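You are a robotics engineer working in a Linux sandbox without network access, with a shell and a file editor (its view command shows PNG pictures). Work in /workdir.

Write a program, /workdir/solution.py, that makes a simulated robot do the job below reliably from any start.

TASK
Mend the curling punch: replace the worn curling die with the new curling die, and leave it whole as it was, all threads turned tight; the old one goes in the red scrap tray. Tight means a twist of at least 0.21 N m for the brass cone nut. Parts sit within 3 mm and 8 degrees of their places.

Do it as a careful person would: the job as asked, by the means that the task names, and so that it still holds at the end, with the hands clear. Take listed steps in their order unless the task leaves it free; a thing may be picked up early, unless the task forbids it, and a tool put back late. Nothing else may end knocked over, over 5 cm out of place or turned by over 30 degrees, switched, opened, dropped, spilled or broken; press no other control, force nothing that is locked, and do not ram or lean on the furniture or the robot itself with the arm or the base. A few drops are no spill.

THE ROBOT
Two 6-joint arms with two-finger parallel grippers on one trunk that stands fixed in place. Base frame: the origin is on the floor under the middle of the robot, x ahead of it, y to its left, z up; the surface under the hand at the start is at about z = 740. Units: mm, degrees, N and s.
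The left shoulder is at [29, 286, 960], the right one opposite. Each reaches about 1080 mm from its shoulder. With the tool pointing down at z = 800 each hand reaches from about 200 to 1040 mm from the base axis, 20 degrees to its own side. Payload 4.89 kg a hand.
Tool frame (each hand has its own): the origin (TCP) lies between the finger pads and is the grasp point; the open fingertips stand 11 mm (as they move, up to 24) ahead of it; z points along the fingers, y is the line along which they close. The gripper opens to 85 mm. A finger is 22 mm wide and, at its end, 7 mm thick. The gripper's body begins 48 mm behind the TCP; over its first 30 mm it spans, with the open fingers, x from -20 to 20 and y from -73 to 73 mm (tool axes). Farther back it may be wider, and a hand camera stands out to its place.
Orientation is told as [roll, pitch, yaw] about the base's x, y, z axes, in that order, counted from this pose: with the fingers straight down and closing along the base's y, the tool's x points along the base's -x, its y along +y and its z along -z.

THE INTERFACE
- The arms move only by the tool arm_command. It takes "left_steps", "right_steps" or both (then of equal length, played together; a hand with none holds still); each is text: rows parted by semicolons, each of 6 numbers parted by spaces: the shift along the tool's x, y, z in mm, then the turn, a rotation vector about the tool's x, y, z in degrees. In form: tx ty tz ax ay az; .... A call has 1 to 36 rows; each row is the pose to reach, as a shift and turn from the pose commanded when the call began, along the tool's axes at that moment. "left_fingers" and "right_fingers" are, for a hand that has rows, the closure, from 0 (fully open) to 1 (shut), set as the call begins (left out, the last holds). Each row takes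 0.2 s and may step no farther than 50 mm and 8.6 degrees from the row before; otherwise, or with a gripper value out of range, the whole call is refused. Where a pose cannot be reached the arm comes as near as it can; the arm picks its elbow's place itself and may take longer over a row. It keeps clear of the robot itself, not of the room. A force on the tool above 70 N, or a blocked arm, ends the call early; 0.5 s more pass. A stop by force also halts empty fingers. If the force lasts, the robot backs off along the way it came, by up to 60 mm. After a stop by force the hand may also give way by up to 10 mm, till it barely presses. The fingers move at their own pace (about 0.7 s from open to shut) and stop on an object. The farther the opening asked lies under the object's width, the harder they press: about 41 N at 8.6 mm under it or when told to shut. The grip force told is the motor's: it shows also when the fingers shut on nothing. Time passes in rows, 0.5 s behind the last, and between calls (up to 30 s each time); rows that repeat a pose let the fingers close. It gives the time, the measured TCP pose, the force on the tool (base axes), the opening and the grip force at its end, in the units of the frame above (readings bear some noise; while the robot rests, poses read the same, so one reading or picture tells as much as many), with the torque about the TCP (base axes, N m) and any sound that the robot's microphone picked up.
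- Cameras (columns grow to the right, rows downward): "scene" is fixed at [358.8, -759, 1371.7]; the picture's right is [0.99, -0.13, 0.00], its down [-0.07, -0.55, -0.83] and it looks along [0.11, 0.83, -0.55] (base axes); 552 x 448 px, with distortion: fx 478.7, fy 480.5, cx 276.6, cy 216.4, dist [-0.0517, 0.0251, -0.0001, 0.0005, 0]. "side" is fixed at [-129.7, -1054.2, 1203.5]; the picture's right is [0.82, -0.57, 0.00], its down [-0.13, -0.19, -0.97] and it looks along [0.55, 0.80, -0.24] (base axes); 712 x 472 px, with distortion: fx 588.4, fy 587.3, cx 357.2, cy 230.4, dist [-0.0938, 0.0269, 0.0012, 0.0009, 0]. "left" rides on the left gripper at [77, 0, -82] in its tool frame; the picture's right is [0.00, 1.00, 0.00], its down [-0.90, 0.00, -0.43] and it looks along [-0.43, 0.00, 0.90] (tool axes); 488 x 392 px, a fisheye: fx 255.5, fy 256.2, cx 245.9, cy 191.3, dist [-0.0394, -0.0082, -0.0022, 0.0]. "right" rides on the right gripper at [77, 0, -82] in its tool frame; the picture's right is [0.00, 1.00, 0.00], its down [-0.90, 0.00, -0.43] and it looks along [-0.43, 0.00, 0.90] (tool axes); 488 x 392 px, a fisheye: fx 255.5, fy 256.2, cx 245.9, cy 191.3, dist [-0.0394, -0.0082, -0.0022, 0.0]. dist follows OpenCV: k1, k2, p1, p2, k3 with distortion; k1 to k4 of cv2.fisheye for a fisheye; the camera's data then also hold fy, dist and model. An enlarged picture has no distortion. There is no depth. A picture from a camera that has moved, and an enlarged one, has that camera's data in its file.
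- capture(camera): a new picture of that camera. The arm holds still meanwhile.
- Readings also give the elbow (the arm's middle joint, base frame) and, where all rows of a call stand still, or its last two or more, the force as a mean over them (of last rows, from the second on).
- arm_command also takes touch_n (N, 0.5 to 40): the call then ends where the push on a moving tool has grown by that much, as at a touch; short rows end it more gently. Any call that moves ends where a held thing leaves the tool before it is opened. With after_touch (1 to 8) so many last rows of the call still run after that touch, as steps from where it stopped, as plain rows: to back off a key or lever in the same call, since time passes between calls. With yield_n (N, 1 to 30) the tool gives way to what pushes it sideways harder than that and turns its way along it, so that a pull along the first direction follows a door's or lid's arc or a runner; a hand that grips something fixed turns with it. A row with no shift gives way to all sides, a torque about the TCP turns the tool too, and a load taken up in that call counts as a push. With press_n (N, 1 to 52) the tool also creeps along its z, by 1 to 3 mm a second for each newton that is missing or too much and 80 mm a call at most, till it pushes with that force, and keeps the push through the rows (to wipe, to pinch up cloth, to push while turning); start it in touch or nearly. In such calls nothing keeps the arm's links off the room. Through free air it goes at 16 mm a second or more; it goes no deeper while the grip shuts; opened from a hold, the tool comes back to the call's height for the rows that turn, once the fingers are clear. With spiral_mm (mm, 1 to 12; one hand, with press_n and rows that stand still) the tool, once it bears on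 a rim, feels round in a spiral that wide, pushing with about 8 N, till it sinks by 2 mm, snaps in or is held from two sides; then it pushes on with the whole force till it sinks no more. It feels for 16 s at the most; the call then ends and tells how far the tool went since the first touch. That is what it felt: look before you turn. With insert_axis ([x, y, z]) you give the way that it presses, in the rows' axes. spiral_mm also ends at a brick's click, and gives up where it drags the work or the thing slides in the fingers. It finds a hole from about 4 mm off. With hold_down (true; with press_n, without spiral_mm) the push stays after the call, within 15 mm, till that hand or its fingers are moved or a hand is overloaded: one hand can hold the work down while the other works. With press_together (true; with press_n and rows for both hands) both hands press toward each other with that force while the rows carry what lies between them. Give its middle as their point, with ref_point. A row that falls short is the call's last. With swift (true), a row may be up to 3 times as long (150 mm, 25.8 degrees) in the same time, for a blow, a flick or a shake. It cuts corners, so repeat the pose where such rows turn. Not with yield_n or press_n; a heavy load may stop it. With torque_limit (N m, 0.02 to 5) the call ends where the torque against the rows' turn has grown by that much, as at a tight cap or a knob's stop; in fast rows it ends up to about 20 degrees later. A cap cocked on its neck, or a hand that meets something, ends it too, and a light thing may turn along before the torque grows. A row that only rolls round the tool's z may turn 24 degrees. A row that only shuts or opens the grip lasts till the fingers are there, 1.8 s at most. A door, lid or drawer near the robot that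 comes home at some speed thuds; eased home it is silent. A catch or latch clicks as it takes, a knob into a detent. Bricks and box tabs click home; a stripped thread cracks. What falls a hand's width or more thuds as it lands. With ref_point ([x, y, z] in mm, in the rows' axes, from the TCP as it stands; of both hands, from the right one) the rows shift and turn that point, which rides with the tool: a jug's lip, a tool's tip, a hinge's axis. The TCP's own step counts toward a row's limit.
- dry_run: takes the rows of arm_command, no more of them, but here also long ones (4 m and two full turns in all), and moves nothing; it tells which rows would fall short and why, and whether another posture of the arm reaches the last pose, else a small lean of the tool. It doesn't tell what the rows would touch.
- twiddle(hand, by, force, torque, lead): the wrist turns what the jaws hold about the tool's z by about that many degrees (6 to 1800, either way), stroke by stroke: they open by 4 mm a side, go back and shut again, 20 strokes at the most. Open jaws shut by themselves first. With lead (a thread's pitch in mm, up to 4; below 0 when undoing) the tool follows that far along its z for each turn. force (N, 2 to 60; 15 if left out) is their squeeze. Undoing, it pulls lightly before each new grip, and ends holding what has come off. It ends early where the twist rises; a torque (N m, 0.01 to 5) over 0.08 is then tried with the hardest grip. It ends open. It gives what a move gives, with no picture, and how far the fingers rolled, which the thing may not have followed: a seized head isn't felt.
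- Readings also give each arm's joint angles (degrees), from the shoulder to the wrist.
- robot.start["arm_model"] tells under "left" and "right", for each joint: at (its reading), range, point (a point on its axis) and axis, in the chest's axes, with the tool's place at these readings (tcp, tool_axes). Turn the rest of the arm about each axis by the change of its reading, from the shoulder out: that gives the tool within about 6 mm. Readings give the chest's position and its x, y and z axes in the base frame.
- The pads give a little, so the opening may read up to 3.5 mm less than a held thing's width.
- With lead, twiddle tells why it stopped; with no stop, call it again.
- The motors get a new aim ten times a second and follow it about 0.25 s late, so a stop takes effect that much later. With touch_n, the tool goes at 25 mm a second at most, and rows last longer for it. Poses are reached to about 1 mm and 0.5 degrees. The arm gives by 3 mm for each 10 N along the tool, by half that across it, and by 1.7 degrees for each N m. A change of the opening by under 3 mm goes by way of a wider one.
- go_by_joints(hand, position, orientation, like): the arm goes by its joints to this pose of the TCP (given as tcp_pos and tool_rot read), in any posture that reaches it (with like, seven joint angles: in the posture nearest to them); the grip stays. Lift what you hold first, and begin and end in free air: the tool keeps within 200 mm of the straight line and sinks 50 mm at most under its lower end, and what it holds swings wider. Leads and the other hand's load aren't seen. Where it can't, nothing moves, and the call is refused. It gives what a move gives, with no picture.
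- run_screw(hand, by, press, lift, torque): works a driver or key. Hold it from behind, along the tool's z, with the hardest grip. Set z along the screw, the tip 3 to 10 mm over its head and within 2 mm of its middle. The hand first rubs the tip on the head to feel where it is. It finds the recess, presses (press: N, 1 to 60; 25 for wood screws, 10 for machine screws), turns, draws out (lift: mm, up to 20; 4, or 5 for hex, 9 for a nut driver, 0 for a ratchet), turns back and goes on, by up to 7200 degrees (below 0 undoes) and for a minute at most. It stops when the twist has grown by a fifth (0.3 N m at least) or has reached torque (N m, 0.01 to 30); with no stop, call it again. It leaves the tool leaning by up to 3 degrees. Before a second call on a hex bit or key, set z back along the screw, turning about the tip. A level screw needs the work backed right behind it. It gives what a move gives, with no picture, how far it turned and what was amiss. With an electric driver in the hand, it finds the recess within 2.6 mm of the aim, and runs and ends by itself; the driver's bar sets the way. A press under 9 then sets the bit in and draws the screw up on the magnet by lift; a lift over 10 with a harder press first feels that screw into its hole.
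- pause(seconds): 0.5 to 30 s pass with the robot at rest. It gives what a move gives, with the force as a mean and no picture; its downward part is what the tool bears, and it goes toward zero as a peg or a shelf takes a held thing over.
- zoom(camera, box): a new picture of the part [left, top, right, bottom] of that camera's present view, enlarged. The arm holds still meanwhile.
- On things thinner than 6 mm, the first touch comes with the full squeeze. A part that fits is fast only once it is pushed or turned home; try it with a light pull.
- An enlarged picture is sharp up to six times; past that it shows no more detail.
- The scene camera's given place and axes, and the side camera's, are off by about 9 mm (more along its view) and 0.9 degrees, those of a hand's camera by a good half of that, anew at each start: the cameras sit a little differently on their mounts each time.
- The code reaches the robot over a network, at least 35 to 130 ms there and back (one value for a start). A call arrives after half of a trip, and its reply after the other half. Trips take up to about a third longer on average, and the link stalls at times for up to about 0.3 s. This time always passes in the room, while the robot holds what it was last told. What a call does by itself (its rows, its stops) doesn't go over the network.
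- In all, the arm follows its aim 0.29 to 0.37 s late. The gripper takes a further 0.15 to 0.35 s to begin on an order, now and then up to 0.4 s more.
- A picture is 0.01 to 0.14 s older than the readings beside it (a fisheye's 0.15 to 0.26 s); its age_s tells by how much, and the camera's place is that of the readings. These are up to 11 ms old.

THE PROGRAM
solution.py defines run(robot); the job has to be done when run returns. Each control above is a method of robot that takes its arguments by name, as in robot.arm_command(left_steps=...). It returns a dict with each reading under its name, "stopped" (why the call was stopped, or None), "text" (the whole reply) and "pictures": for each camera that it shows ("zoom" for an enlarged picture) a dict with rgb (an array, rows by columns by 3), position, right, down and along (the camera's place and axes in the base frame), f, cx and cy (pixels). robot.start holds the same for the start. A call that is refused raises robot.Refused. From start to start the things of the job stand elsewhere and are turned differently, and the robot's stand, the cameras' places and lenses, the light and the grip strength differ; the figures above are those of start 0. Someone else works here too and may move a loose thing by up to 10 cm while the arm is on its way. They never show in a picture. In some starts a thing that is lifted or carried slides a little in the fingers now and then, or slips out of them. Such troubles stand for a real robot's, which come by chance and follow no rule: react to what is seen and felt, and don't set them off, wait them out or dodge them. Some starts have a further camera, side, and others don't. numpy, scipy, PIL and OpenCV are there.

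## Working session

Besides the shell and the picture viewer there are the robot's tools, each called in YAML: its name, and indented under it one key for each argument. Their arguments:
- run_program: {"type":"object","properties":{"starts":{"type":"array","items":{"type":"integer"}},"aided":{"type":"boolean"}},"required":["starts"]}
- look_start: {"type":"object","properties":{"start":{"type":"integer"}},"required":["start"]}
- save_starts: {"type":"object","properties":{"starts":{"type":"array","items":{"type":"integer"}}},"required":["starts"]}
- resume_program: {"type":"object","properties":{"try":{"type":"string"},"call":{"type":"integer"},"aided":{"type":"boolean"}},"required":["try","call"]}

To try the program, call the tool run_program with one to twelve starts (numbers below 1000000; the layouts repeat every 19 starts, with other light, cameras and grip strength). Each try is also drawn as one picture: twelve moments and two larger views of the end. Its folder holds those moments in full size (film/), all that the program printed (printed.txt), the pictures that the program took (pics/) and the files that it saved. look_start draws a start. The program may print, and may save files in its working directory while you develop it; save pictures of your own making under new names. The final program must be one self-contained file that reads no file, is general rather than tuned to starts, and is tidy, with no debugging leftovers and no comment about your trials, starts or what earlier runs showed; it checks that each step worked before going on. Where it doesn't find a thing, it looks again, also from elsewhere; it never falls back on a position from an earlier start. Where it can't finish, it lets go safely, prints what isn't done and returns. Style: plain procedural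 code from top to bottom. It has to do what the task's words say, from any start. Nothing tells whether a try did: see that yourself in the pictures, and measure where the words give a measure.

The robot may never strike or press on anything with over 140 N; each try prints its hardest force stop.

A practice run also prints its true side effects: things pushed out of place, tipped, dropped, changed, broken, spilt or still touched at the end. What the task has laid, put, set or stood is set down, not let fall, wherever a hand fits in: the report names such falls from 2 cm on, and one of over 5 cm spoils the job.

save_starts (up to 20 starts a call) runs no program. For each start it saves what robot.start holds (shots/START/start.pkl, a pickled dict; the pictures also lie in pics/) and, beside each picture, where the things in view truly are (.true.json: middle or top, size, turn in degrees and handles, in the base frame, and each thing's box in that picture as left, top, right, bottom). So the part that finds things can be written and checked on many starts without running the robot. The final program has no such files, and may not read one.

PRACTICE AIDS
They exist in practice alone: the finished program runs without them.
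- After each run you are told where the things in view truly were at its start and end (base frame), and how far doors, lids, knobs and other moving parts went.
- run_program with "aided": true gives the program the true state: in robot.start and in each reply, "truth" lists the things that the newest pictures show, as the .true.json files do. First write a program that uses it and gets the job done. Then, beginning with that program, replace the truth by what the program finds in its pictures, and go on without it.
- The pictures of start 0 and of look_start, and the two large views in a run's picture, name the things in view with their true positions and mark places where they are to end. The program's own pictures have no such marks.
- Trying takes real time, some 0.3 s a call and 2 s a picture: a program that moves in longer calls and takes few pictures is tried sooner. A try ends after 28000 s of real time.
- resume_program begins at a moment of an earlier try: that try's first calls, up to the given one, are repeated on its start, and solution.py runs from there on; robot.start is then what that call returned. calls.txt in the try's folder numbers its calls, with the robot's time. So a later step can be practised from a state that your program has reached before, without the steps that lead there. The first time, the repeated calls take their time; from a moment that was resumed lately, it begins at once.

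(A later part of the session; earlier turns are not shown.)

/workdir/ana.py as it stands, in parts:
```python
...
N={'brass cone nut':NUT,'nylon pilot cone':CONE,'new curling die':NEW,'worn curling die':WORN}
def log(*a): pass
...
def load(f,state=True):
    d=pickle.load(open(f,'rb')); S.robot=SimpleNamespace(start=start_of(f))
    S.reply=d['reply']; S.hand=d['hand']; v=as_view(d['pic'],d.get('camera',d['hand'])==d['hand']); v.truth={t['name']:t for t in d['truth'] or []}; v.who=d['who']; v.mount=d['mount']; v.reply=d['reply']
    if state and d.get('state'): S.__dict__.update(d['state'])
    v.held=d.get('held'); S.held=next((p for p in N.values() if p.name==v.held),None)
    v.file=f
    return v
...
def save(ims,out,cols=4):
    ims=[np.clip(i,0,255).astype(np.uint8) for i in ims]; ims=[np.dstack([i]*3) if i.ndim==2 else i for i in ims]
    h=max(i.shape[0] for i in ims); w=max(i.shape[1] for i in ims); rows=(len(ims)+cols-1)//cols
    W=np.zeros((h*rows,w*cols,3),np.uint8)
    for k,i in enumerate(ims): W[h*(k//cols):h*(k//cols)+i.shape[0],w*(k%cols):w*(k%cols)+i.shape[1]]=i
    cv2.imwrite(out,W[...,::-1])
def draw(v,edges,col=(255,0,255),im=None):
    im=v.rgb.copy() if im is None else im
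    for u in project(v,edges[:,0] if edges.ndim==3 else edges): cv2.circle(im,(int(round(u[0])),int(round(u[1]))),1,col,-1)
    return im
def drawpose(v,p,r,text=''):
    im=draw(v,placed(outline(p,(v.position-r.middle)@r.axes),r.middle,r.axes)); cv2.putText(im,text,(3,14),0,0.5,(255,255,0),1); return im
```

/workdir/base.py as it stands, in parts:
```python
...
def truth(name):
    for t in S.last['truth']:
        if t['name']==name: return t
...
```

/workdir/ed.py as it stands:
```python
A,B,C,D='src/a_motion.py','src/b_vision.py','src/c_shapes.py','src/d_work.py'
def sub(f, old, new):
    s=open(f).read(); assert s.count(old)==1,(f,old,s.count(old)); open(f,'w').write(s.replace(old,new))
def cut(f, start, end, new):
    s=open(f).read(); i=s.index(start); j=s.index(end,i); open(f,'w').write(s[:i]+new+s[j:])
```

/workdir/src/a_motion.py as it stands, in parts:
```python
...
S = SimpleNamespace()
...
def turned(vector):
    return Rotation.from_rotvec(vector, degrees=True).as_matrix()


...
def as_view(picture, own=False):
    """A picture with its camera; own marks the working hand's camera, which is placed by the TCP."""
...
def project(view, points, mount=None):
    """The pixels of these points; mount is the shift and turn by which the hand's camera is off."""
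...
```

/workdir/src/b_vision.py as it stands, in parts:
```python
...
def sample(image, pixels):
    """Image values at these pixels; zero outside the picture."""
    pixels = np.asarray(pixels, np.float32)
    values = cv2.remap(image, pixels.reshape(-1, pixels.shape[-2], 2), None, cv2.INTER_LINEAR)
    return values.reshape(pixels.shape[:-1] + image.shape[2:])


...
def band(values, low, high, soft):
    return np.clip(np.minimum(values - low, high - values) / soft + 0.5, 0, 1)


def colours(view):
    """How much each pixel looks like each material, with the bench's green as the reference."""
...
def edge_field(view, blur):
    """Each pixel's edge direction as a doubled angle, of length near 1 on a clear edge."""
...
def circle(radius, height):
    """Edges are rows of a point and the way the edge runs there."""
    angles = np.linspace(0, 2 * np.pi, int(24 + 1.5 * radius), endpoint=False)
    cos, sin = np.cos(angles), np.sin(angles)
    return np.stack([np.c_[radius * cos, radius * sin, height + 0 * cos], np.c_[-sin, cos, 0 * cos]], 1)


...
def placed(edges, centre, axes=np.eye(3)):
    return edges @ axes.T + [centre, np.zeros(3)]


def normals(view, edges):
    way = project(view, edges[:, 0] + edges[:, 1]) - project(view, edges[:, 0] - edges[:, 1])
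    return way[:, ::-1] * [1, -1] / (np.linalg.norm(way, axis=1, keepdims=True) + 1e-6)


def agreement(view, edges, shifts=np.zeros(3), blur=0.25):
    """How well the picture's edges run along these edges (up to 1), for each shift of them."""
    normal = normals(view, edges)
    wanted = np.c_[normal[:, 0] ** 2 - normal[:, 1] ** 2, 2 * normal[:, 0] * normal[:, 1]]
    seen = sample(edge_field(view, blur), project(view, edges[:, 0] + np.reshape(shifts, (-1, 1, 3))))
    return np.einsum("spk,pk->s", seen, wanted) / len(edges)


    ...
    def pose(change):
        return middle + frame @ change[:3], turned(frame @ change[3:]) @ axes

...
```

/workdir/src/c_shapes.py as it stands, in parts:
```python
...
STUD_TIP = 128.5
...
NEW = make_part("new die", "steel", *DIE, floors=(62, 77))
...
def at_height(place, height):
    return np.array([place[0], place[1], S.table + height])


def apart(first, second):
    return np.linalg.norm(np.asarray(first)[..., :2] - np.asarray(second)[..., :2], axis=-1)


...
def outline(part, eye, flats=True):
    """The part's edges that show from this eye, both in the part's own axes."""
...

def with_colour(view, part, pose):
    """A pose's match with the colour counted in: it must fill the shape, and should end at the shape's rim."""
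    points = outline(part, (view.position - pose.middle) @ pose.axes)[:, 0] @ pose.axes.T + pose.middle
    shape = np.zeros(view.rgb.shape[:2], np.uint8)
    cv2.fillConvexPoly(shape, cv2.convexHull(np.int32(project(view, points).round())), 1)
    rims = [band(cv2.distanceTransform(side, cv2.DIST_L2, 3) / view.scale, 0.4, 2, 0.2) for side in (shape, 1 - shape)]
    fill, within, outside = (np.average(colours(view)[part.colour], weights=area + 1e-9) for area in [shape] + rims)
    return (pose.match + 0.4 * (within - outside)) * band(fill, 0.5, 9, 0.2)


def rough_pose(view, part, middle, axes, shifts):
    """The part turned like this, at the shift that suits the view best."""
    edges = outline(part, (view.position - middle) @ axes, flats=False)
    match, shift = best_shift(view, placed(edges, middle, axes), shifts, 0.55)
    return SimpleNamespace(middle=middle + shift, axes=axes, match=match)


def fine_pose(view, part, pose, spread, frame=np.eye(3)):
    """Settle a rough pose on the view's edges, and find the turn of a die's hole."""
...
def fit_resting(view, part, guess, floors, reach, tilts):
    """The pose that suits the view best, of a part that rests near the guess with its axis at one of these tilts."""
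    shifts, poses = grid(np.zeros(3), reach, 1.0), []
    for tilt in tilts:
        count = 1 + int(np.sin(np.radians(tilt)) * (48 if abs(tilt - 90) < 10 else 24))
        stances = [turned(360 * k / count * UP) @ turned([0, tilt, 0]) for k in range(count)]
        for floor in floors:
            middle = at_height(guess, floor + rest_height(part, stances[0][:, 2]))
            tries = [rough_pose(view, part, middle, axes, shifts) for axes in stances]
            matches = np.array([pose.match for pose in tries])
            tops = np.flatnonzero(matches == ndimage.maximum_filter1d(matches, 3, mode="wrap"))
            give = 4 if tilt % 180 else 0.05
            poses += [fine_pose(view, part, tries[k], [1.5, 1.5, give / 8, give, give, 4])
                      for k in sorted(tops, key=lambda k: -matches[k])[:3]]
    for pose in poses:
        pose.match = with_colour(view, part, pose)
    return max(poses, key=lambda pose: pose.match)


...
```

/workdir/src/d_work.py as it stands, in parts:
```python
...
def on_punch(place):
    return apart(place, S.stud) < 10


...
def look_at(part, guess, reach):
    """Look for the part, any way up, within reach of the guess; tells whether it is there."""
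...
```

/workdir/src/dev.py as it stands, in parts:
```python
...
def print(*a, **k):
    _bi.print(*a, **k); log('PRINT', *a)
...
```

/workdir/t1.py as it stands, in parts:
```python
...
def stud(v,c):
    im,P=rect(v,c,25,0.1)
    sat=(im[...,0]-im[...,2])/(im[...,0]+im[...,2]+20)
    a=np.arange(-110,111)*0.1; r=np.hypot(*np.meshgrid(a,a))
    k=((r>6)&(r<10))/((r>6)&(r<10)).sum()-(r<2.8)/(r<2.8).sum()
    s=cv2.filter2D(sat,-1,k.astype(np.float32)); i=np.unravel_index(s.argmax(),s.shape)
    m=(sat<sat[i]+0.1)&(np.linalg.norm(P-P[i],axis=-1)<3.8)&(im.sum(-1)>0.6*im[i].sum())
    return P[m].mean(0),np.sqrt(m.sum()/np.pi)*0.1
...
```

```bash
cd /workdir && for s in 53 56; do grep -E "BEFORE|AFTER|tip height" runs/031_start$s/log.txt | cut -c1-110; done; awk '/BEFORE/{c++} c==1||c==5' runs/031_start53/log.txt | grep -E "^#.*move" | cut -c1-150; grep -E "zoom.*look_at" runs/031_start53/log.txt | tail -16 | sed 's/.*worn/worn/'
```

```text
   >> BEFORE [298.06 -57.32 752.24] [294.73 -58.1  751.24] tilt 0 press 0
   >> tip height 18.61679047240898
   >> AFTER [297.91 -57.46 752.24] wanted [302.78 -40.02 751.24]
   >> BEFORE [297.77 -57.62 752.24] [294.73 -58.1  751.24] tilt 0 press 0
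   >> tip height 18.71695308364656
   >> AFTER [297.69 -57.55 752.24] wanted [294.73 -58.1  751.24]
   >> BEFORE [298.3  -57.58 752.24] [294.73 -60.1  751.24] tilt 0 press 2
   >> tip height 18.71631603659432
   >> AFTER [302.24 -43.39 752.24] wanted [302.78 -42.02 751.24]
   >> BEFORE [302.07 -43.01 752.24] [294.73 -60.1  751.24] tilt 0 press 2
   >> tip height 18.616004114487055
   >> AFTER [295.99 -59.98 752.24] wanted [294.73 -60.1  751.24]
   >> BEFORE [296.05 -59.82 752.24] [294.73 -60.1  751.24] tilt 30 press -1
   >> tip height 13.057925079130314
   >> AFTER [300.65 -47.1  752.24] wanted [302.78 -42.02 751.24]
   >> BEFORE [300.56 -47.29 752.24] [294.73 -60.1  751.24] tilt 30 press -1
   >> tip height 13.05826328363753
   >> AFTER [296.89 -55.36 752.24] wanted [294.73 -60.1  751.24]
   >> BEFORE [296.9  -55.26 752.24] [294.73 -60.1  751.24] tilt -30 press 0
   >> tip height 12.758232040993448
   >> AFTER [302.84 -42.96 752.24] wanted [302.78 -42.02 751.24]
   >> BEFORE [302.74 -43.29 752.24] [294.73 -60.1  751.24] tilt -30 press 0
   >> tip height 12.657866642585759
   >> AFTER [297.82 -55.33 752.24] wanted [294.73 -60.1  751.24]
   >> BEFORE [ 302.72 -118.41  752.05] [ 301.03 -119.88  751.06] tilt 0 press 0
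   >> tip height 18.7038039345656
   >> AFTER [ 302.77 -118.33  752.05] wanted [ 292.98 -101.8   751.06]
   >> BEFORE [ 302.62 -118.47  752.05] [ 301.03 -119.88  751.06] tilt 0 press 0
   >> tip height 18.80285326472074
   >> AFTER [ 302.69 -118.58  752.05] wanted [ 301.03 -119.88  751.06]
   >> BEFORE [ 302.94 -118.36  752.05] [ 301.03 -119.88  751.06] tilt 0 press 2
   >> tip height 18.90327849453729
   >> AFTER [ 297.77 -109.4   752.06] wanted [ 292.98 -101.8   751.06]
   >> BEFORE [ 298.06 -109.49  752.05] [ 301.03 -119.88  751.06] tilt 0 press 2
   >> tip height 18.903420629233892
   >> AFTER [ 300.89 -119.48  752.05] wanted [ 301.03 -119.88  751.06]
   >> BEFORE [ 301.07 -119.44  752.06] [ 301.03 -119.88  751.06] tilt 30 press -1
   >> tip height 13.944521113021324
   >> AFTER [ 294.31 -104.27  752.05] wanted [ 292.98 -101.8   751.06]
   >> BEFORE [ 294.49 -104.43  752.05] [ 301.03 -119.88  751.06] tilt 30 press -1
   >> tip height 13.644205888658234
   >> AFTER [ 299.73 -116.52  752.06] wanted [ 301.03 -119.88  751.06]
   >> BEFORE [ 299.51 -116.74  752.05] [ 301.03 -119.88  751.06] tilt -30 press 0
   >> tip height 13.444632480867426
   >> AFTER [ 295.11 -103.94  752.06] wanted [ 292.98 -101.8   751.06]
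   >> BEFORE [ 294.87 -104.33  752.05] [ 301.03 -119.88  751.06] tilt -30 press 0
   >> tip height 13.744675459354198
   >> AFTER [ 300.78 -116.88  752.05] wanted [ 301.03 -119.88  751.06]
#163 move t=293.6 p=[298.1, -57.2, 805.7] r=[-0.1, 0.2, -24.1] F=[0.2, 0.7, 0.7] T=[-0.01, 0.02, 0.01] w=0.0 g=28.5 
#165 move t=297.9 p=[298.2, -57.6, 783.8] r=[-0.1, 0.1, -24.1] F=[0.2, 0.2, 1.1] T=[0.0, -0.01, -0.02] w=0.0 g=28.4 stopped in row 14 (left hand): TOU
#166 move t=299.3 p=[298.2, -57.6, 783.8] r=[-0.1, 0.2, -24.1] F=[0.1, 0.0, -0.3] T=[-0.01, 0.0, 0.02] w=0.0 g=28.5 
#167 move t=302.2 p=[302.9, -40.0, 783.9] r=[-0.1, 0.2, -24.1] F=[-0.2, 0.2, -0.1] T=[0.0, -0.02, -0.01] w=0.0 g=28.4 
#168 move t=303.9 p=[301.9, -39.1, 820.9] r=[-0.1, 0.2, -24.1] F=[0.1, -0.2, 1.0] T=[0.01, 0.0, 0.02] w=0.0 g=28.7 
#169 move t=306.1 p=[302.5, -39.6, 820.0] r=[-0.1, 0.2, -24.1] F=[0.1, -1.3, 0.3] T=[-0.03, -0.02, -0.01] w=69.6 g=0.0 
#172 move<travel t=309.8 p=[294.7, -57.6, 930.2] r=[-0.1, 0.1, -24.1] F=[-1.0, -0.5, 0.3] T=[-0.01, -0.04, -0.02] w=69.6 g=0.0 
#173 move t=311.5 p=[298.2, -57.9, 820.5] r=[-0.1, 0.2, -24.1] F=[0.8, -0.7, 0.4] T=[0.01, 0.01, -0.01] w=69.6 g=0.0 
#223 move t=393.1 p=[296.8, -56.8, 808.3] r=[-0.2, 30.1, 66.0] F=[-0.4, -0.3, -0.4] T=[0.01, -0.02, 0.0] w=0.0 g=28.1 
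#225 move t=397.9 p=[297.4, -57.2, 780.4] r=[-0.1, 30.1, 66.0] F=[0.4, -0.3, 0.1] T=[0.03, 0.01, -0.01] w=0.0 g=28.1 stopped in row 17 (left hand): TO
#226 move t=399.3 p=[297.4, -57.2, 780.5] r=[-0.2, 30.1, 66.0] F=[-0.6, -1.0, -0.7] T=[0.0, 0.01, 0.0] w=0.0 g=28.3 
#227 move t=402.4 p=[304.1, -39.1, 781.2] r=[-0.2, 30.1, 66.0] F=[0.4, -0.8, 3.0] T=[-0.02, 0.03, -0.04] w=0.0 g=25.2 
#228 move t=404.3 p=[303.9, -38.5, 820.4] r=[-0.2, 30.1, 66.0] F=[-0.8, 0.1, 0.0] T=[-0.01, -0.03, 0.04] w=0.0 g=28.7 
#229 move t=406.2 p=[304.1, -38.7, 820.1] r=[0.1, 0.1, 66.1] F=[0.5, -0.7, -0.3] T=[0.03, -0.03, 0.01] w=69.7 g=0.1 
#232 move<travel t=409.7 p=[303.2, -38.3, 930.0] r=[0.1, 0.1, 66.1] F=[0.7, -0.4, -0.5] T=[-0.01, -0.03, -0.01] w=69.7 g=0.0 
#233 move<travel t=411.0 p=[294.2, -60.0, 929.7] r=[0.1, 0.1, 66.1] F=[0.0, 0.2, 0.5] T=[0.03, 0.0, 0.03] w=69.7 g=0.0 
#234 move t=412.8 p=[300.8, -47.8, 820.0] r=[0.1, 0.1, 66.1] F=[0.3, 0.4, -0.1] T=[0.04, 0.02, 0.0] w=69.7 g=0.1 
worn  298 -57 752 y-114 t0 | red s 297 -56 751 y-70 t0
worn  298 -57 752 y-114 t0 | red s 297 -56 751 y-70 t0
worn  298 -57 752 y-114 t0 | red s 297 -56 751 y-70 t0
worn  298 -57 752 y-114 t0 | red s 297 -56 751 y-70 t0
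worn  298 -57 752 y-114 t0 | red s 297 -56 751 y-70 t0
worn  302 -43 752 y-114 t0 | red s 297 -56 751 y-70 t0
worn  302 -43 752 y-114 t0 | red s 297 -56 751 y-70 t0
worn  296 -59 752 y-114 t0 | red s 297 -56 751 y-70 t0
worn  296 -59 752 y-114 t0 | red s 297 -56 751 y-70 t0
worn  301 -47 752 y-113 t0 | red s 297 -56 751 y-70 t0
worn  301 -47 752 y-113 t0 | red s 297 -56 751 y-70 t0
worn  297 -55 752 y-113 t0 | red s 297 -56 751 y-70 t0
worn  297 -55 752 y-113 t0 | red s 297 -56 751 y-70 t0
worn  303 -43 752 y-114 t0 | red s 297 -56 751 y-70 t0
worn  303 -43 752 y-114 t0 | red s 297 -56 751 y-70 t0
worn  298 -55 752 y-114 t0 | red s 297 -56 751 y-70 t0
```

```bash
cd /workdir && cat t21.py; cat runs/026_start63/pics/278_zoom.json; grep measure_stud runs/030_start63/log.txt | tail -1; cat runs/026_start63/pics/251_left.json
```

```text
# look_at on recorded pictures: old log against the present code
from ana import *
import ana
P={p.name:p for p in N.values()}; T={p.name:k for k,p in N.items()}
only=os.environ.get('ONLY','')
for pat in sys.argv[1:]:
  for d in sorted(glob.glob('runs/'+pat)):
    cur=None; best={}
    for l in open(d+'/log.txt'):
        m=re.match(r'#(\d+) zoom',l)
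        if m: cur=int(m.group(1))
        m=re.match(r'   >> fit_resting (.*) middle=(\[.*?\]) axes=(\[.*?\]) match=(\S+)',l)
        if m and float(m.group(4))>best.get(cur,(0.3,))[0]: best[cur]=(float(m.group(4)),m.group(1),np.array(eval(m.group(2))),np.array(eval(m.group(3))))
    for n,(match,name,mid,ax) in best.items():
        if match>0.8 and abs(ax[2])>0.999: continue
        v=load('%s/v%03d.pkl'%(d,n)); p=P[name]; t=v.truth.get(T[name])
        if not v.truth or only not in name: continue
        v.scale=v.focal[0]/np.linalg.norm(mid-v.position)
        ana.close_view=lambda *a: v
        got=[]; orig=ana.fit_resting
        ana.fit_resting=lambda *a: (got.append(orig(*a)),got[-1])[1]
        t0=time.time(); ok=look_at(p,mid+[3,-2,0],10); ana.fit_resting=orig
        true=t is not None and 'centre' in t and apart(t['centre'],mid)<15
        b=max(got,key=lambda g:g.match) if got else None
        print(d[5:],n,name[:9],'old %.2f'%match,ax,'->',ok,['%.2f'%g.match for g in got],b and b.axes[:,2],*(['tilt',t['tilt'],'err',b.middle-t['centre']] if true and b else ['FALSE']),'%.0fs'%(time.time()-t0),flush=True)
{"position": [236.8, 138.7, 886.7], "right": [0.2568, 0.9665, 0.0001], "down": [0.6299, -0.1674, 0.7584], "along": [0.733, -0.1946, -0.6519], "f": 880.3, "cx": 257.5, "cy": 448.4, "age_s": 0.234}   >> measure_stud True [[384.98, 110.02, 868.52], [3.27, 3.18, -10.0, 0.32, -0.14, 0.23]]
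{"position": [307.1, 108.2, 1210.3], "right": [-0.001, 1.0, 0.0004], "down": [0.9019, 0.0008, 0.4319], "along": [0.4319, 0.0008, -0.9019], "f": 255.5, "cx": 245.9, "cy": 191.3, "fy": 256.2, "dist": [-0.0394, -0.0082, -0.0022, 0.0], "model": "fisheye", "age_s": 0.239}
```

```bash
cd /workdir && cat ana.py | head -50; cat > png.py <<'EOF'
from ana import *
import json
from PIL import Image
def loadpng(f, stud=None, mount=None):
    d=json.load(open(f.replace('.png','.json'))); d['rgb']=np.array(Image.open(f).convert('RGB'))
    v=as_view(d); v.own=True
    if stud is not None: S.stud=np.array(stud); S.table=S.stud[2]-STUD_TIP; S.mount=np.array(mount)
    return v
EOF
cat > t22.py <<'EOF'
from png import *
import ana
S.tray=None; S.held=None
for n in (272,278):
    v=loadpng('runs/026_start63/pics/%d_zoom.png'%n,[384.98, 110.02, 868.52], [3.27, 3.18, -10.0, 0.32, -0.14, 0.23])
    h,w=v.rgb.shape[:2]; ray=v.axes@[(w/2-v.centre[0])/v.focal[0],(h/2-v.centre[1])/v.focal[0],1]
    g=v.position+ray*(753-v.position[2])/ray[2]; v.scale=v.focal[0]/np.linalg.norm(g-v.position)
    ana.close_view=lambda *a: v
    orig=ana.fit_resting
    def fr(*a):
        p=orig(*a); print('  ',p.middle,apart(p.middle,S.stud),p.axes[:,2],p.match); return p
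    ana.fit_resting=fr
    print(n,g,look_at(NEW,g,20 if n==272 else 8)); ana.fit_resting=orig
EOF
python3 t22.py
```

```text
import pickle,glob,sys,os,re,time
import numpy as np
for f in sorted(glob.glob('/workdir/src/[a-h]_*.py')): exec(compile(open(f).read(),f,'exec'))
np.set_printoptions(precision=2,suppress=True,linewidth=180)
S.mount=np.zeros(6); S.table=740.; S.held=None
N={'brass cone nut':NUT,'nylon pilot cone':CONE,'new curling die':NEW,'worn curling die':WORN}
def log(*a): pass
_st={}
def start_of(f):
    n=int(re.search(r'start(\d+)',f).group(1)); d=os.path.dirname(f)
    p=d+'/start.pkl' if os.path.exists(d+'/start.pkl') else '/workdir/shots/%d/start.pkl'%n
    if p not in _st: _st[p]=pickle.load(open(p,'rb'))
    return _st[p]
def load(f,state=True):
    d=pickle.load(open(f,'rb')); S.robot=SimpleNamespace(start=start_of(f))
    S.reply=d['reply']; S.hand=d['hand']; v=as_view(d['pic'],d.get('camera',d['hand'])==d['hand']); v.truth={t['name']:t for t in d['truth'] or []}; v.who=d['who']; v.mount=d['mount']; v.reply=d['reply']
    if state and d.get('state'): S.__dict__.update(d['state'])
    v.held=d.get('held'); S.held=next((p for p in N.values() if p.name==v.held),None)
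    v.file=f
    return v
def subject(v):
    """the part nearest the picture's middle"""
    best=None
    for name,t in v.truth.items():
        if name in N and 'centre' in t:
            c=np.array(t['centre']); u=np.linalg.norm(project(v,c)-244)
            if v.held: u=0 if N[name].name==v.held else 999
            elif apart(c,S.stud)<10: u=-c[2] if u<400 else 999
            if u<150 and (best is None or u<best[0]): best=(u,N[name],t)
    if best:
        v.scale=v.focal[0]/np.linalg.norm(np.array(best[2]['centre'])-v.position); return best[1:]
    return None,None
def save(ims,out,cols=4):
    ims=[np.clip(i,0,255).astype(np.uint8) for i in ims]; ims=[np.dstack([i]*3) if i.ndim==2 else i for i in ims]
    h=max(i.shape[0] for i in ims); w=max(i.shape[1] for i in ims); rows=(len(ims)+cols-1)//cols
    W=np.zeros((h*rows,w*cols,3),np.uint8)
    for k,i in enumerate(ims): W[h*(k//cols):h*(k//cols)+i.shape[0],w*(k%cols):w*(k%cols)+i.shape[1]]=i
    cv2.imwrite(out,W[...,::-1])
def draw(v,edges,col=(255,0,255),im=None):
    im=v.rgb.copy() if im is None else im
    for u in project(v,edges[:,0] if edges.ndim==3 else edges): cv2.circle(im,(int(round(u[0])),int(round(u[1]))),1,col,-1)
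    return im
def drawpose(v,p,r,text=''):
    im=draw(v,placed(outline(p,(v.position-r.middle)@r.axes),r.middle,r.axes)); cv2.putText(im,text,(3,14),0,0.5,(255,255,0),1); return im
   [354.06 118.54 758.02] 32.07122327936356 [ 0. -0.  1.] 0.16923113077746
   [339.26 114.86 769.48] 45.97631359946025 [-1.   -0.06 -0.01] 0.3375383330461691
   [336.07 113.23 780.83] 49.01467310815593 [-0.97 -0.   -0.25] 0.9412280010285228
272 [335.29 107.75 753.  ] True
   [339.15 116.18 758.02] 46.24057821527047 [-0.  0.  1.] 0.047673422049191005
   [339.14 116.1  768.8 ] 46.24283792534595 [-1.    0.04 -0.01] 0.38959079995726675
   [329.72 115.68 768.23] 55.55316521119272 [-0.84 -0.12 -0.53] 0.633749218464831
278 [330.91 111.16 753.  ] True
```

```bash
cd /workdir && cat > t22.py <<'EOF'
from png import *
import ana
S.tray=None; S.held=None; ims=[]
for n in (272,278):
    v=loadpng('runs/026_start63/pics/%d_zoom.png'%n,[384.98, 110.02, 868.52], [3.27, 3.18, -10.0, 0.32, -0.14, 0.23])
    h,w=v.rgb.shape[:2]; ray=v.axes@[(w/2-v.centre[0])/v.focal[0],(h/2-v.centre[1])/v.focal[0],1]
    g=v.position+ray*(753-v.position[2])/ray[2]; v.scale=v.focal[0]/np.linalg.norm(g-v.position)
    ana.close_view=lambda *a: v
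    print(n,g,look_at(NEW,g,20 if n==272 else 8)); p=NEW.pose
    e=placed(outline(NEW,(v.position-p.middle)@p.axes),p.middle,p.axes)
    print('edge',agreement(v,e,blur=0.4))
    ims+= [drawpose(v,NEW,p,'%.2f'%p.match), colours(v)['steel']*255]
    im=v.rgb.copy()
    for r,z in ((20,10),(22,10),(24,10),(22,56)): draw(v,placed(circle(r,z),at_height(S.stud,0)),(0,255,255),im)
    ims.append(im)
save(ims,'pics/m.png',3)
EOF
python3 t22.py
```

```text
272 [335.29 107.75 753.  ] True
edge [0.78]
278 [330.91 111.16 753.  ] True
edge [0.52]
```

View /workdir/pics/m.png

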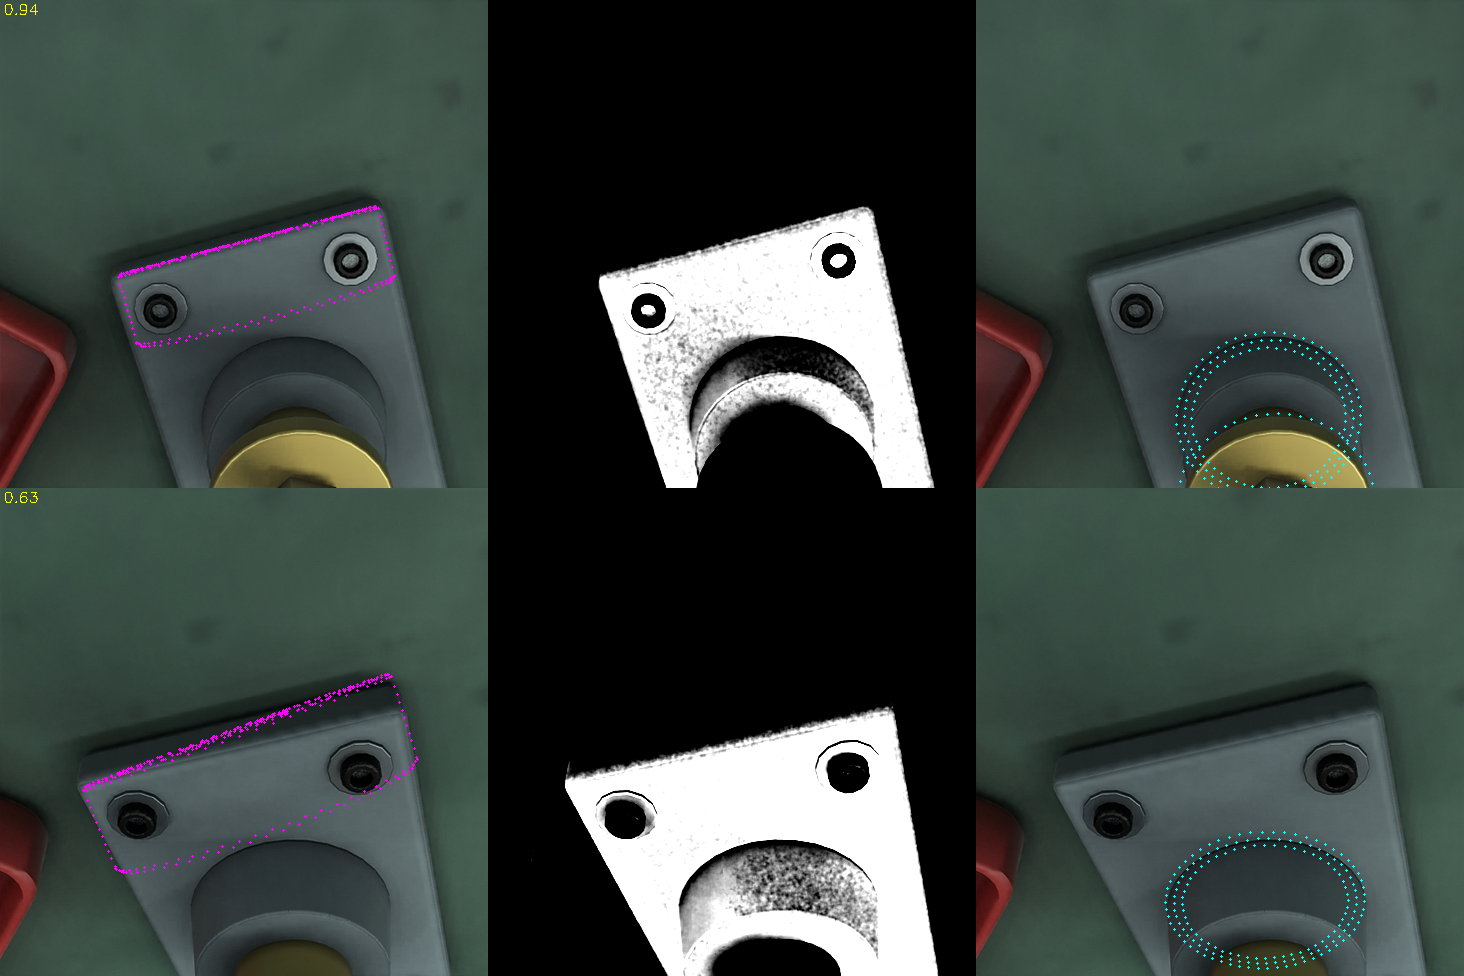

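```bash
cd /workdir && cp -r src old/src_ctx6a && python3 - <<'EOF'
from ed import *
sub(B,'''def agreement(view, edges, shifts=np.zeros(3), blur=0.25):
    """How well the picture's edges run along these edges (up to 1), for each shift of them."""
    normal = normals(view, edges)
    wanted = np.c_[normal[:, 0] ** 2 - normal[:, 1] ** 2, 2 * normal[:, 0] * normal[:, 1]]
    seen = sample(edge_field(view, blur), project(view, edges[:, 0] + np.reshape(shifts, (-1, 1, 3))))
    return np.einsum("spk,pk->s", seen, wanted) / len(edges)
''','''def agreement(view, edges, shifts=np.zeros(3), blur=0.25, weights=None):
    """How well the picture's edges run along these edges (up to 1), for each shift of them."""
    normal = normals(view, edges)
    wanted = np.c_[normal[:, 0] ** 2 - normal[:, 1] ** 2, 2 * normal[:, 0] * normal[:, 1]]
    seen = sample(edge_field(view, blur), project(view, edges[:, 0] + np.reshape(shifts, (-1, 1, 3))))
    return np.average(np.einsum("spk,pk->sp", seen, wanted), axis=1, weights=weights)
''')
cut(C,'def with_colour','def rough_pose','''def likeness(view, part, pose):
    """How well a pose suits the view: edges that fall together count once, and the colour must fill just the shape."""
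    edges = placed(outline(part, (view.position - pose.middle) @ pose.axes), pose.middle, pose.axes)
    pixels = project(view, edges[:, 0])
    together = np.exp(-(apart(pixels[:, None], pixels) / view.scale / 1.5) ** 2).sum(1)
    shape = np.zeros(view.rgb.shape[:2], np.uint8)
    cv2.fillConvexPoly(shape, cv2.convexHull(np.int32(pixels.round())), 1)
    rims = [band(cv2.distanceTransform(side, cv2.DIST_L2, 3) / view.scale, 0.4, 2, 0.2) for side in (shape, 1 - shape)]
    fill, within, outside = (np.average(colours(view)[part.colour], weights=area + 1e-9) for area in [shape] + rims)
    match = agreement(view, edges, blur=0.4, weights=1 / together)[0]
    return (match + 0.4 * (within - outside)) * band(fill, 0.5, 9, 0.2)


''')
sub(C,'pose.match = with_colour(view, part, pose)','pose.match = likeness(view, part, pose)')
EOF
python3 t22.py; (python3 t21.py '023_start2[12]' '025_start22' '025_start48' > /tmp/a.txt 2>&1 &) ; timeout 560 python3 t21.py '023_start[345]*' '024*' '025_start51' '027*' '030*' > /tmp/b.txt 2>&1; cat /tmp/a.txt /tmp/b.txt | cut -c1-170 | wc -l
```

```text
272 [335.29 107.75 753.  ] True
edge [0.78]
278 [330.91 111.16 753.  ] True
edge [0.4]
24
```

```bash
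cd /workdir && cat /tmp/a.txt /tmp/b.txt | cut -c1-170; pgrep -f t21.py
```

```text
023_start21 155 pilot con old 1.11 [-0.02 -0.44  0.9 ] -> True ['0.58', '0.56', '1.11'] [-0.01 -0.45  0.89] tilt 26 err [ 0.19 -0.06 -0.23] 18s
023_start21 160 pilot con old 1.07 [-0.01 -0.42  0.91] -> True ['0.46', '0.53', '1.09'] [-0.01 -0.42  0.91] tilt 26 err [ 0.3  -0.62 -0.77] 16s
023_start21 168 pilot con old 0.38 [ 1.   -0.03  0.01] -> False [] None FALSE 0s
023_start21 179 pilot con old 1.11 [-0.02 -0.44  0.9 ] -> True ['0.56', '0.54', '1.09'] [-0.02 -0.45  0.89] tilt 26 err [ 0.18 -0.18 -0.17] 19s
023_start21 184 pilot con old 1.06 [ 0.12 -0.39  0.91] -> True ['0.69', '0.59', '1.14'] [-0.06 -0.43  0.9 ] tilt 26 err [ 1.08 -0.49 -0.85] 17s
023_start21 198 pilot con old 1.13 [-0.   -0.46  0.89] -> True ['0.49', '0.53', '1.11'] [-0.   -0.45  0.89] tilt 26 err [0.07 0.28 0.33] 16s
023_start21 203 pilot con old 1.06 [-0.01 -0.46  0.89] -> True ['0.47', '0.46', '1.01'] [-0.01 -0.46  0.89] tilt 26 err [0.29 0.18 0.15] 15s
023_start21 260 brass con old 0.98 [ 0.01 -0.58  0.82] -> True ['0.60', '0.50', '0.94'] [ 0.01 -0.58  0.82] tilt 35 err [-0.09 -1.74  2.3 ] 14s
024_start31 268 brass con old 0.67 [ 0.78 -0.62  0.01] -> True ['0.37', '0.69', '0.70'] [ 0.76 -0.65  0.08] tilt 90 err [ 1.59  0.65 -0.81] 8s
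024_start31 273 brass con old 0.89 [ 0.76 -0.65  0.02] -> True ['0.00', '0.84'] [ 0.78 -0.62  0.01] tilt 90 err [0.78 0.75 0.12] 1s
024_start48 309 brass con old 0.75 [ 0.26 -0.96  0.02] -> True ['0.37', '0.76', '0.58'] [ 0.29 -0.96 -0.01] tilt 90 err [ 0.22  0.46 -0.41] 8s
024_start48 314 brass con old 1.03 [ 0.28 -0.96  0.01] -> True ['0.07', '1.03'] [ 0.28 -0.96  0.01] tilt 90 err [-0.27  0.02 -0.78] 2s
024_start50 108 brass con old 0.80 [0. 0. 1.] -> True ['0.80', '0.58', '0.62'] [-0. -0.  1.] tilt 0 err [-0.19  0.14  0.03] 7s
025_start51 306 brass con old 0.98 [-0.   -0.82  0.58] -> True ['0.48', '0.34', '0.96'] [-0.02 -0.81  0.59] tilt 53 err [ 0.54 -0.46  1.35] 15s
025_start51 311 brass con old 1.01 [ 0.01 -0.8   0.59] -> True ['0.42', '0.62', '0.91'] [ 0.04 -0.63  0.78] tilt 53 err [ 0.19 -2.06 -1.09] 16s
025_start51 386 pilot con old 1.10 [-0.   -0.39  0.92] -> True ['0.51', '0.60', '0.97'] [ 0.02 -0.28  0.96] tilt 20 err [-0.28 -0.79  0.03] 18s
025_start51 438 new die old 0.70 [0.03 0.21 0.98] -> True ['0.56', '0.69', '0.92'] [-0.08  0.17  0.98] tilt 11 err [ 0.57 -0.25  0.05] 20s
027_start59 155 pilot con old 1.07 [ 0.93  0.36 -0.1 ] -> True ['0.40', '1.18'] [ 0.92  0.37 -0.11] tilt 99 err [0.23 0.74 2.51] 2s
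027_start59 160 pilot con old 1.08 [ 0.93  0.35 -0.15] -> True ['0.48', '1.02'] [ 0.91  0.38 -0.13] tilt 99 err [0.32 0.56 1.87] 1s
027_start59 175 pilot con old 1.00 [ 0.87 -0.47 -0.13] -> True ['0.49', '1.14'] [ 0.85 -0.5  -0.15] tilt 98 err [0.14 0.4  0.38] 2s
027_start59 178 pilot con old 1.07 [ 0.85 -0.5  -0.15] -> True ['0.47', '1.15'] [ 0.85 -0.5  -0.15] tilt 98 err [-0.08  0.69  0.28] 2s
027_start59 183 pilot con old 1.06 [ 0.86 -0.5  -0.15] -> True ['0.50', '1.12'] [ 0.85 -0.5  -0.15] tilt 98 err [-0.06  0.58  0.45] 2s
030_start63 161 worn die old 1.02 [ 0. -1.  0.] -> True ['0.00', '1.09'] [ 0. -1. -0.] tilt 90 err [ 0.05 -0.24 -0.31] 2s
030_start63 166 worn die old 1.09 [ 0. -1.  0.] -> True ['0.17', '1.13'] [ 0. -1.  0.] tilt 90 err [ 0.45 -0.17 -0.28] 2s
030_start63 183 worn die old 1.09 [-0.99  0.16  0.  ] -> True ['0.30', '1.12'] [-0.99  0.16  0.  ] tilt 90 err [-0.75 -0.3  -0.75] 2s
8532
```

View /workdir/pics/m.png

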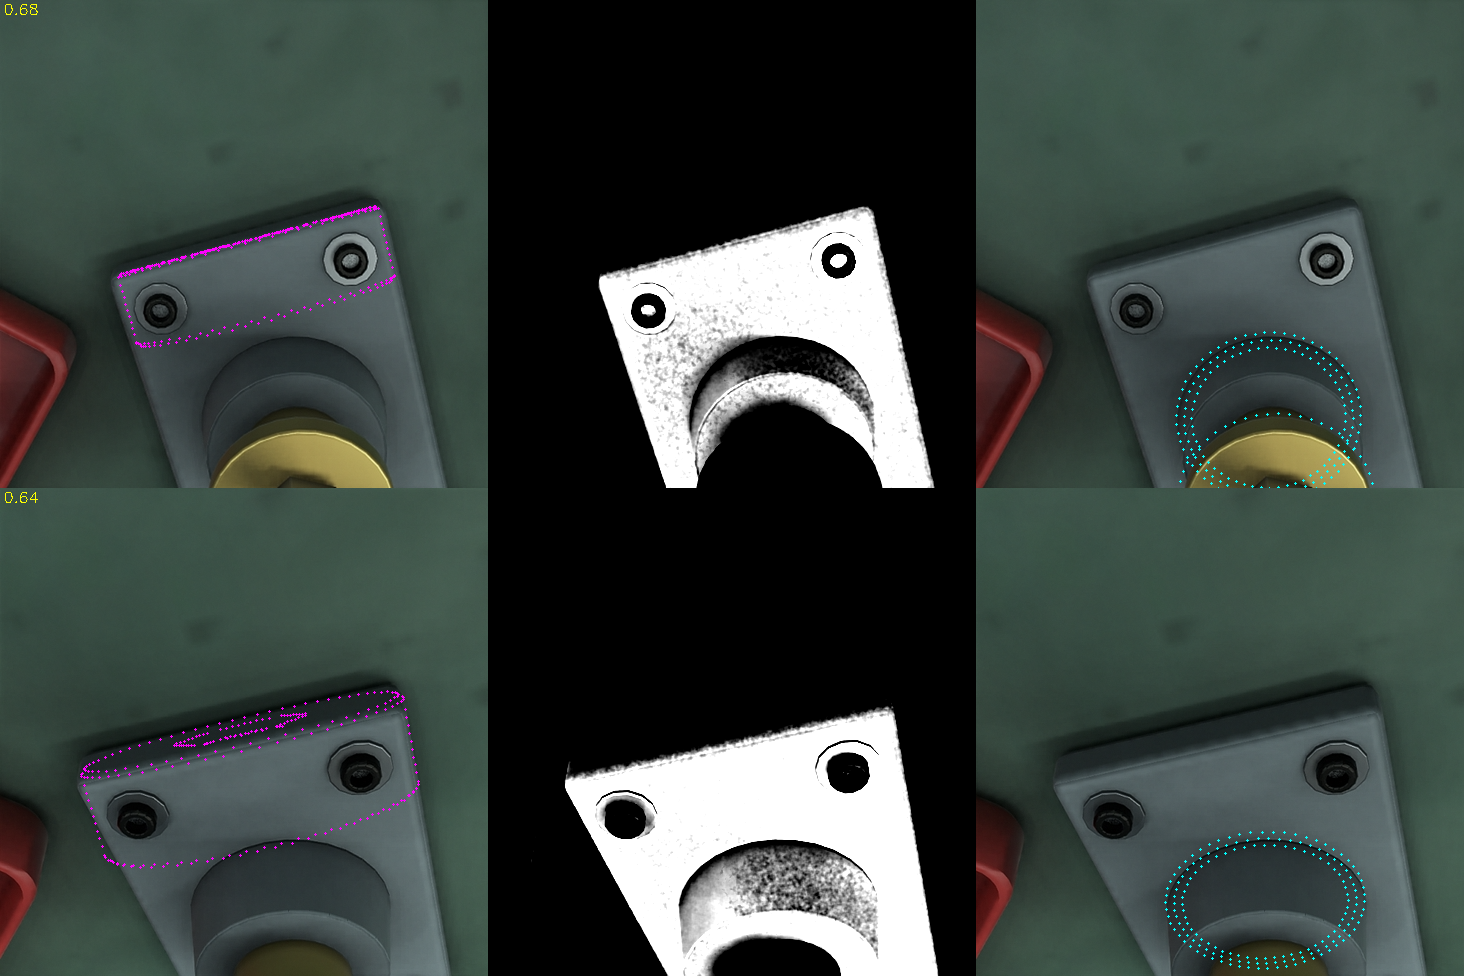

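```bash
cd /workdir && sleep 200; cat /tmp/a.txt | tail -n +9 | cut -c1-170; cat > t23.py <<'EOF'
# new likeness on the logged best poses: distribution per part and kind
from ana import *
import collections
P={p.name:p for p in N.values()}; T={p.name:k for k,p in N.items()}
res=collections.defaultdict(list)
for d in sorted(glob.glob('runs/02[3457]_*')+glob.glob('runs/03[01]_*')):
    if not os.path.exists(d+'/log.txt'): continue
    cur=None; best={}
    for l in open(d+'/log.txt'):
        m=re.match(r'#(\d+) zoom',l)
        if m: cur=int(m.group(1))
        m=re.match(r'   >> fit_resting (.*) middle=(\[.*?\]) axes=(\[.*?\]) match=(\S+)',l)
        if m and float(m.group(4))>best.get(cur,(0.3,))[0]: best[cur]=(float(m.group(4)),m.group(1),np.array(eval(m.group(2))),np.array(eval(m.group(3))))
    for n,(match,name,mid,ax) in best.items():
        v=load('%s/v%03d.pkl'%(d,n)); p=P[name]; t=v.truth.get(T[name])
        if t is None or 'centre' not in t or apart(t['centre'],mid)>8: continue
        v.scale=v.focal[0]/np.linalg.norm(mid-v.position)
        if abs(ax[2])<0.999: continue
        pose=fine_pose(v,p,SimpleNamespace(middle=mid,axes=np.eye(3) if ax[2]>0 else turned([180,0,0])),[1.5,1.5,.01,.05,.05,4])
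        res[name,'punch' if on_punch(mid) else 'tray' if t['centre'][2]==752 else 'bench'].append((likeness(v,p,pose),match))
for k,r in res.items():
    r=np.array(r); print(k,len(r),'new',np.percentile(r[:,0],[0,5,50]),'old',np.percentile(r[:,1],[0,5,50]))
EOF
python3 t23.py
```

```text
023_start21 265 brass con old 1.08 [ 0.   -0.56  0.83] -> True ['0.48', '0.78', '1.04'] [-0.   -0.56  0.83] tilt 35 err [ 0.03 -1.87  0.52] 15s
023_start21 312 pilot con old 1.18 [-0.06  0.4   0.91] -> True ['0.73', '0.62', '1.25'] [-0.04  0.41  0.91] tilt 25 err [0.87 0.72 0.66] 19s
023_start21 328 pilot con old 1.24 [-0.05  0.39  0.92] -> True ['0.74', '0.61', '1.23'] [-0.05  0.39  0.92] tilt 25 err [ 1.13  0.14 -0.56] 20s
023_start21 333 pilot con old 1.15 [-0.    0.43  0.91] -> True ['0.56', '0.53', '1.16'] [-0.    0.43  0.9 ] tilt 25 err [-0.08  1.24  1.43] 16s
023_start21 385 new die old 1.08 [-0.38 -0.03  0.92] -> True ['0.76', '0.45', '1.09'] [-0.38 -0.03  0.92] tilt 23 err [ 0.54 -0.04 -0.94] 24s
023_start22 273 pilot con old 1.13 [ 0.03 -0.26  0.96] -> True ['0.61', '0.61', '1.09'] [ 0.04 -0.29  0.96] tilt 19 err [-0.51 -1.56  0.35] 16s
023_start22 450 new die old 1.14 [ 0.04 -0.29  0.96] -> True ['0.76', '0.40', '1.08'] [ 0.02 -0.23  0.97] tilt 18 err [-0.17 -0.28 -0.03] 19s
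025_start22 152 pilot con old 1.03 [-0.07  0.65  0.76] -> True ['0.65', '0.45', '0.80'] [-0.22  0.63  0.74] tilt 42 err [ 2.19  0.03 -0.65] 22s
025_start22 157 pilot con old 0.83 [-0.    0.65  0.76] -> True ['0.53', '0.49', '0.82'] [ 0.38 -0.24 -0.89] tilt 42 err [ 5.19  0.32 -3.96] 18s
025_start22 175 pilot con old 1.08 [-0.07  0.65  0.75] -> True ['0.64', '0.53', '1.01'] [-0.07  0.66  0.75] tilt 42 err [-0.37 -0.28  0.07] 16s
025_start22 182 pilot con old 1.08 [-0.08  0.66  0.75] -> True ['0.46', '0.49', '1.06'] [-0.08  0.66  0.75] tilt 42 err [-0.   -0.28 -0.24] 17s
('brass cone nut', 'punch') 32 new [0.83 0.85 0.93] old [0.86 0.88 0.98]
('brass cone nut', 'bench') 122 new [0.78 0.83 0.92] old [0.8  0.86 0.96]
('pilot cone', 'punch') 31 new [1.13 1.16 1.24] old [1.1  1.12 1.2 ]
('pilot cone', 'bench') 86 new [0.79 1.12 1.27] old [0.81 1.1  1.24]
('new die', 'bench') 63 new [0.81 1.01 1.16] old [0.81 0.98 1.16]
('worn die', 'punch') 16 new [1.15 1.15 1.16] old [1.08 1.08 1.1 ]
('worn die', 'tray') 48 new [1.14 1.15 1.2 ] old [1.1  1.1  1.15]
('new die', 'punch') 11 new [0.92 0.94 0.99] old [0.86 0.88 0.92]
```

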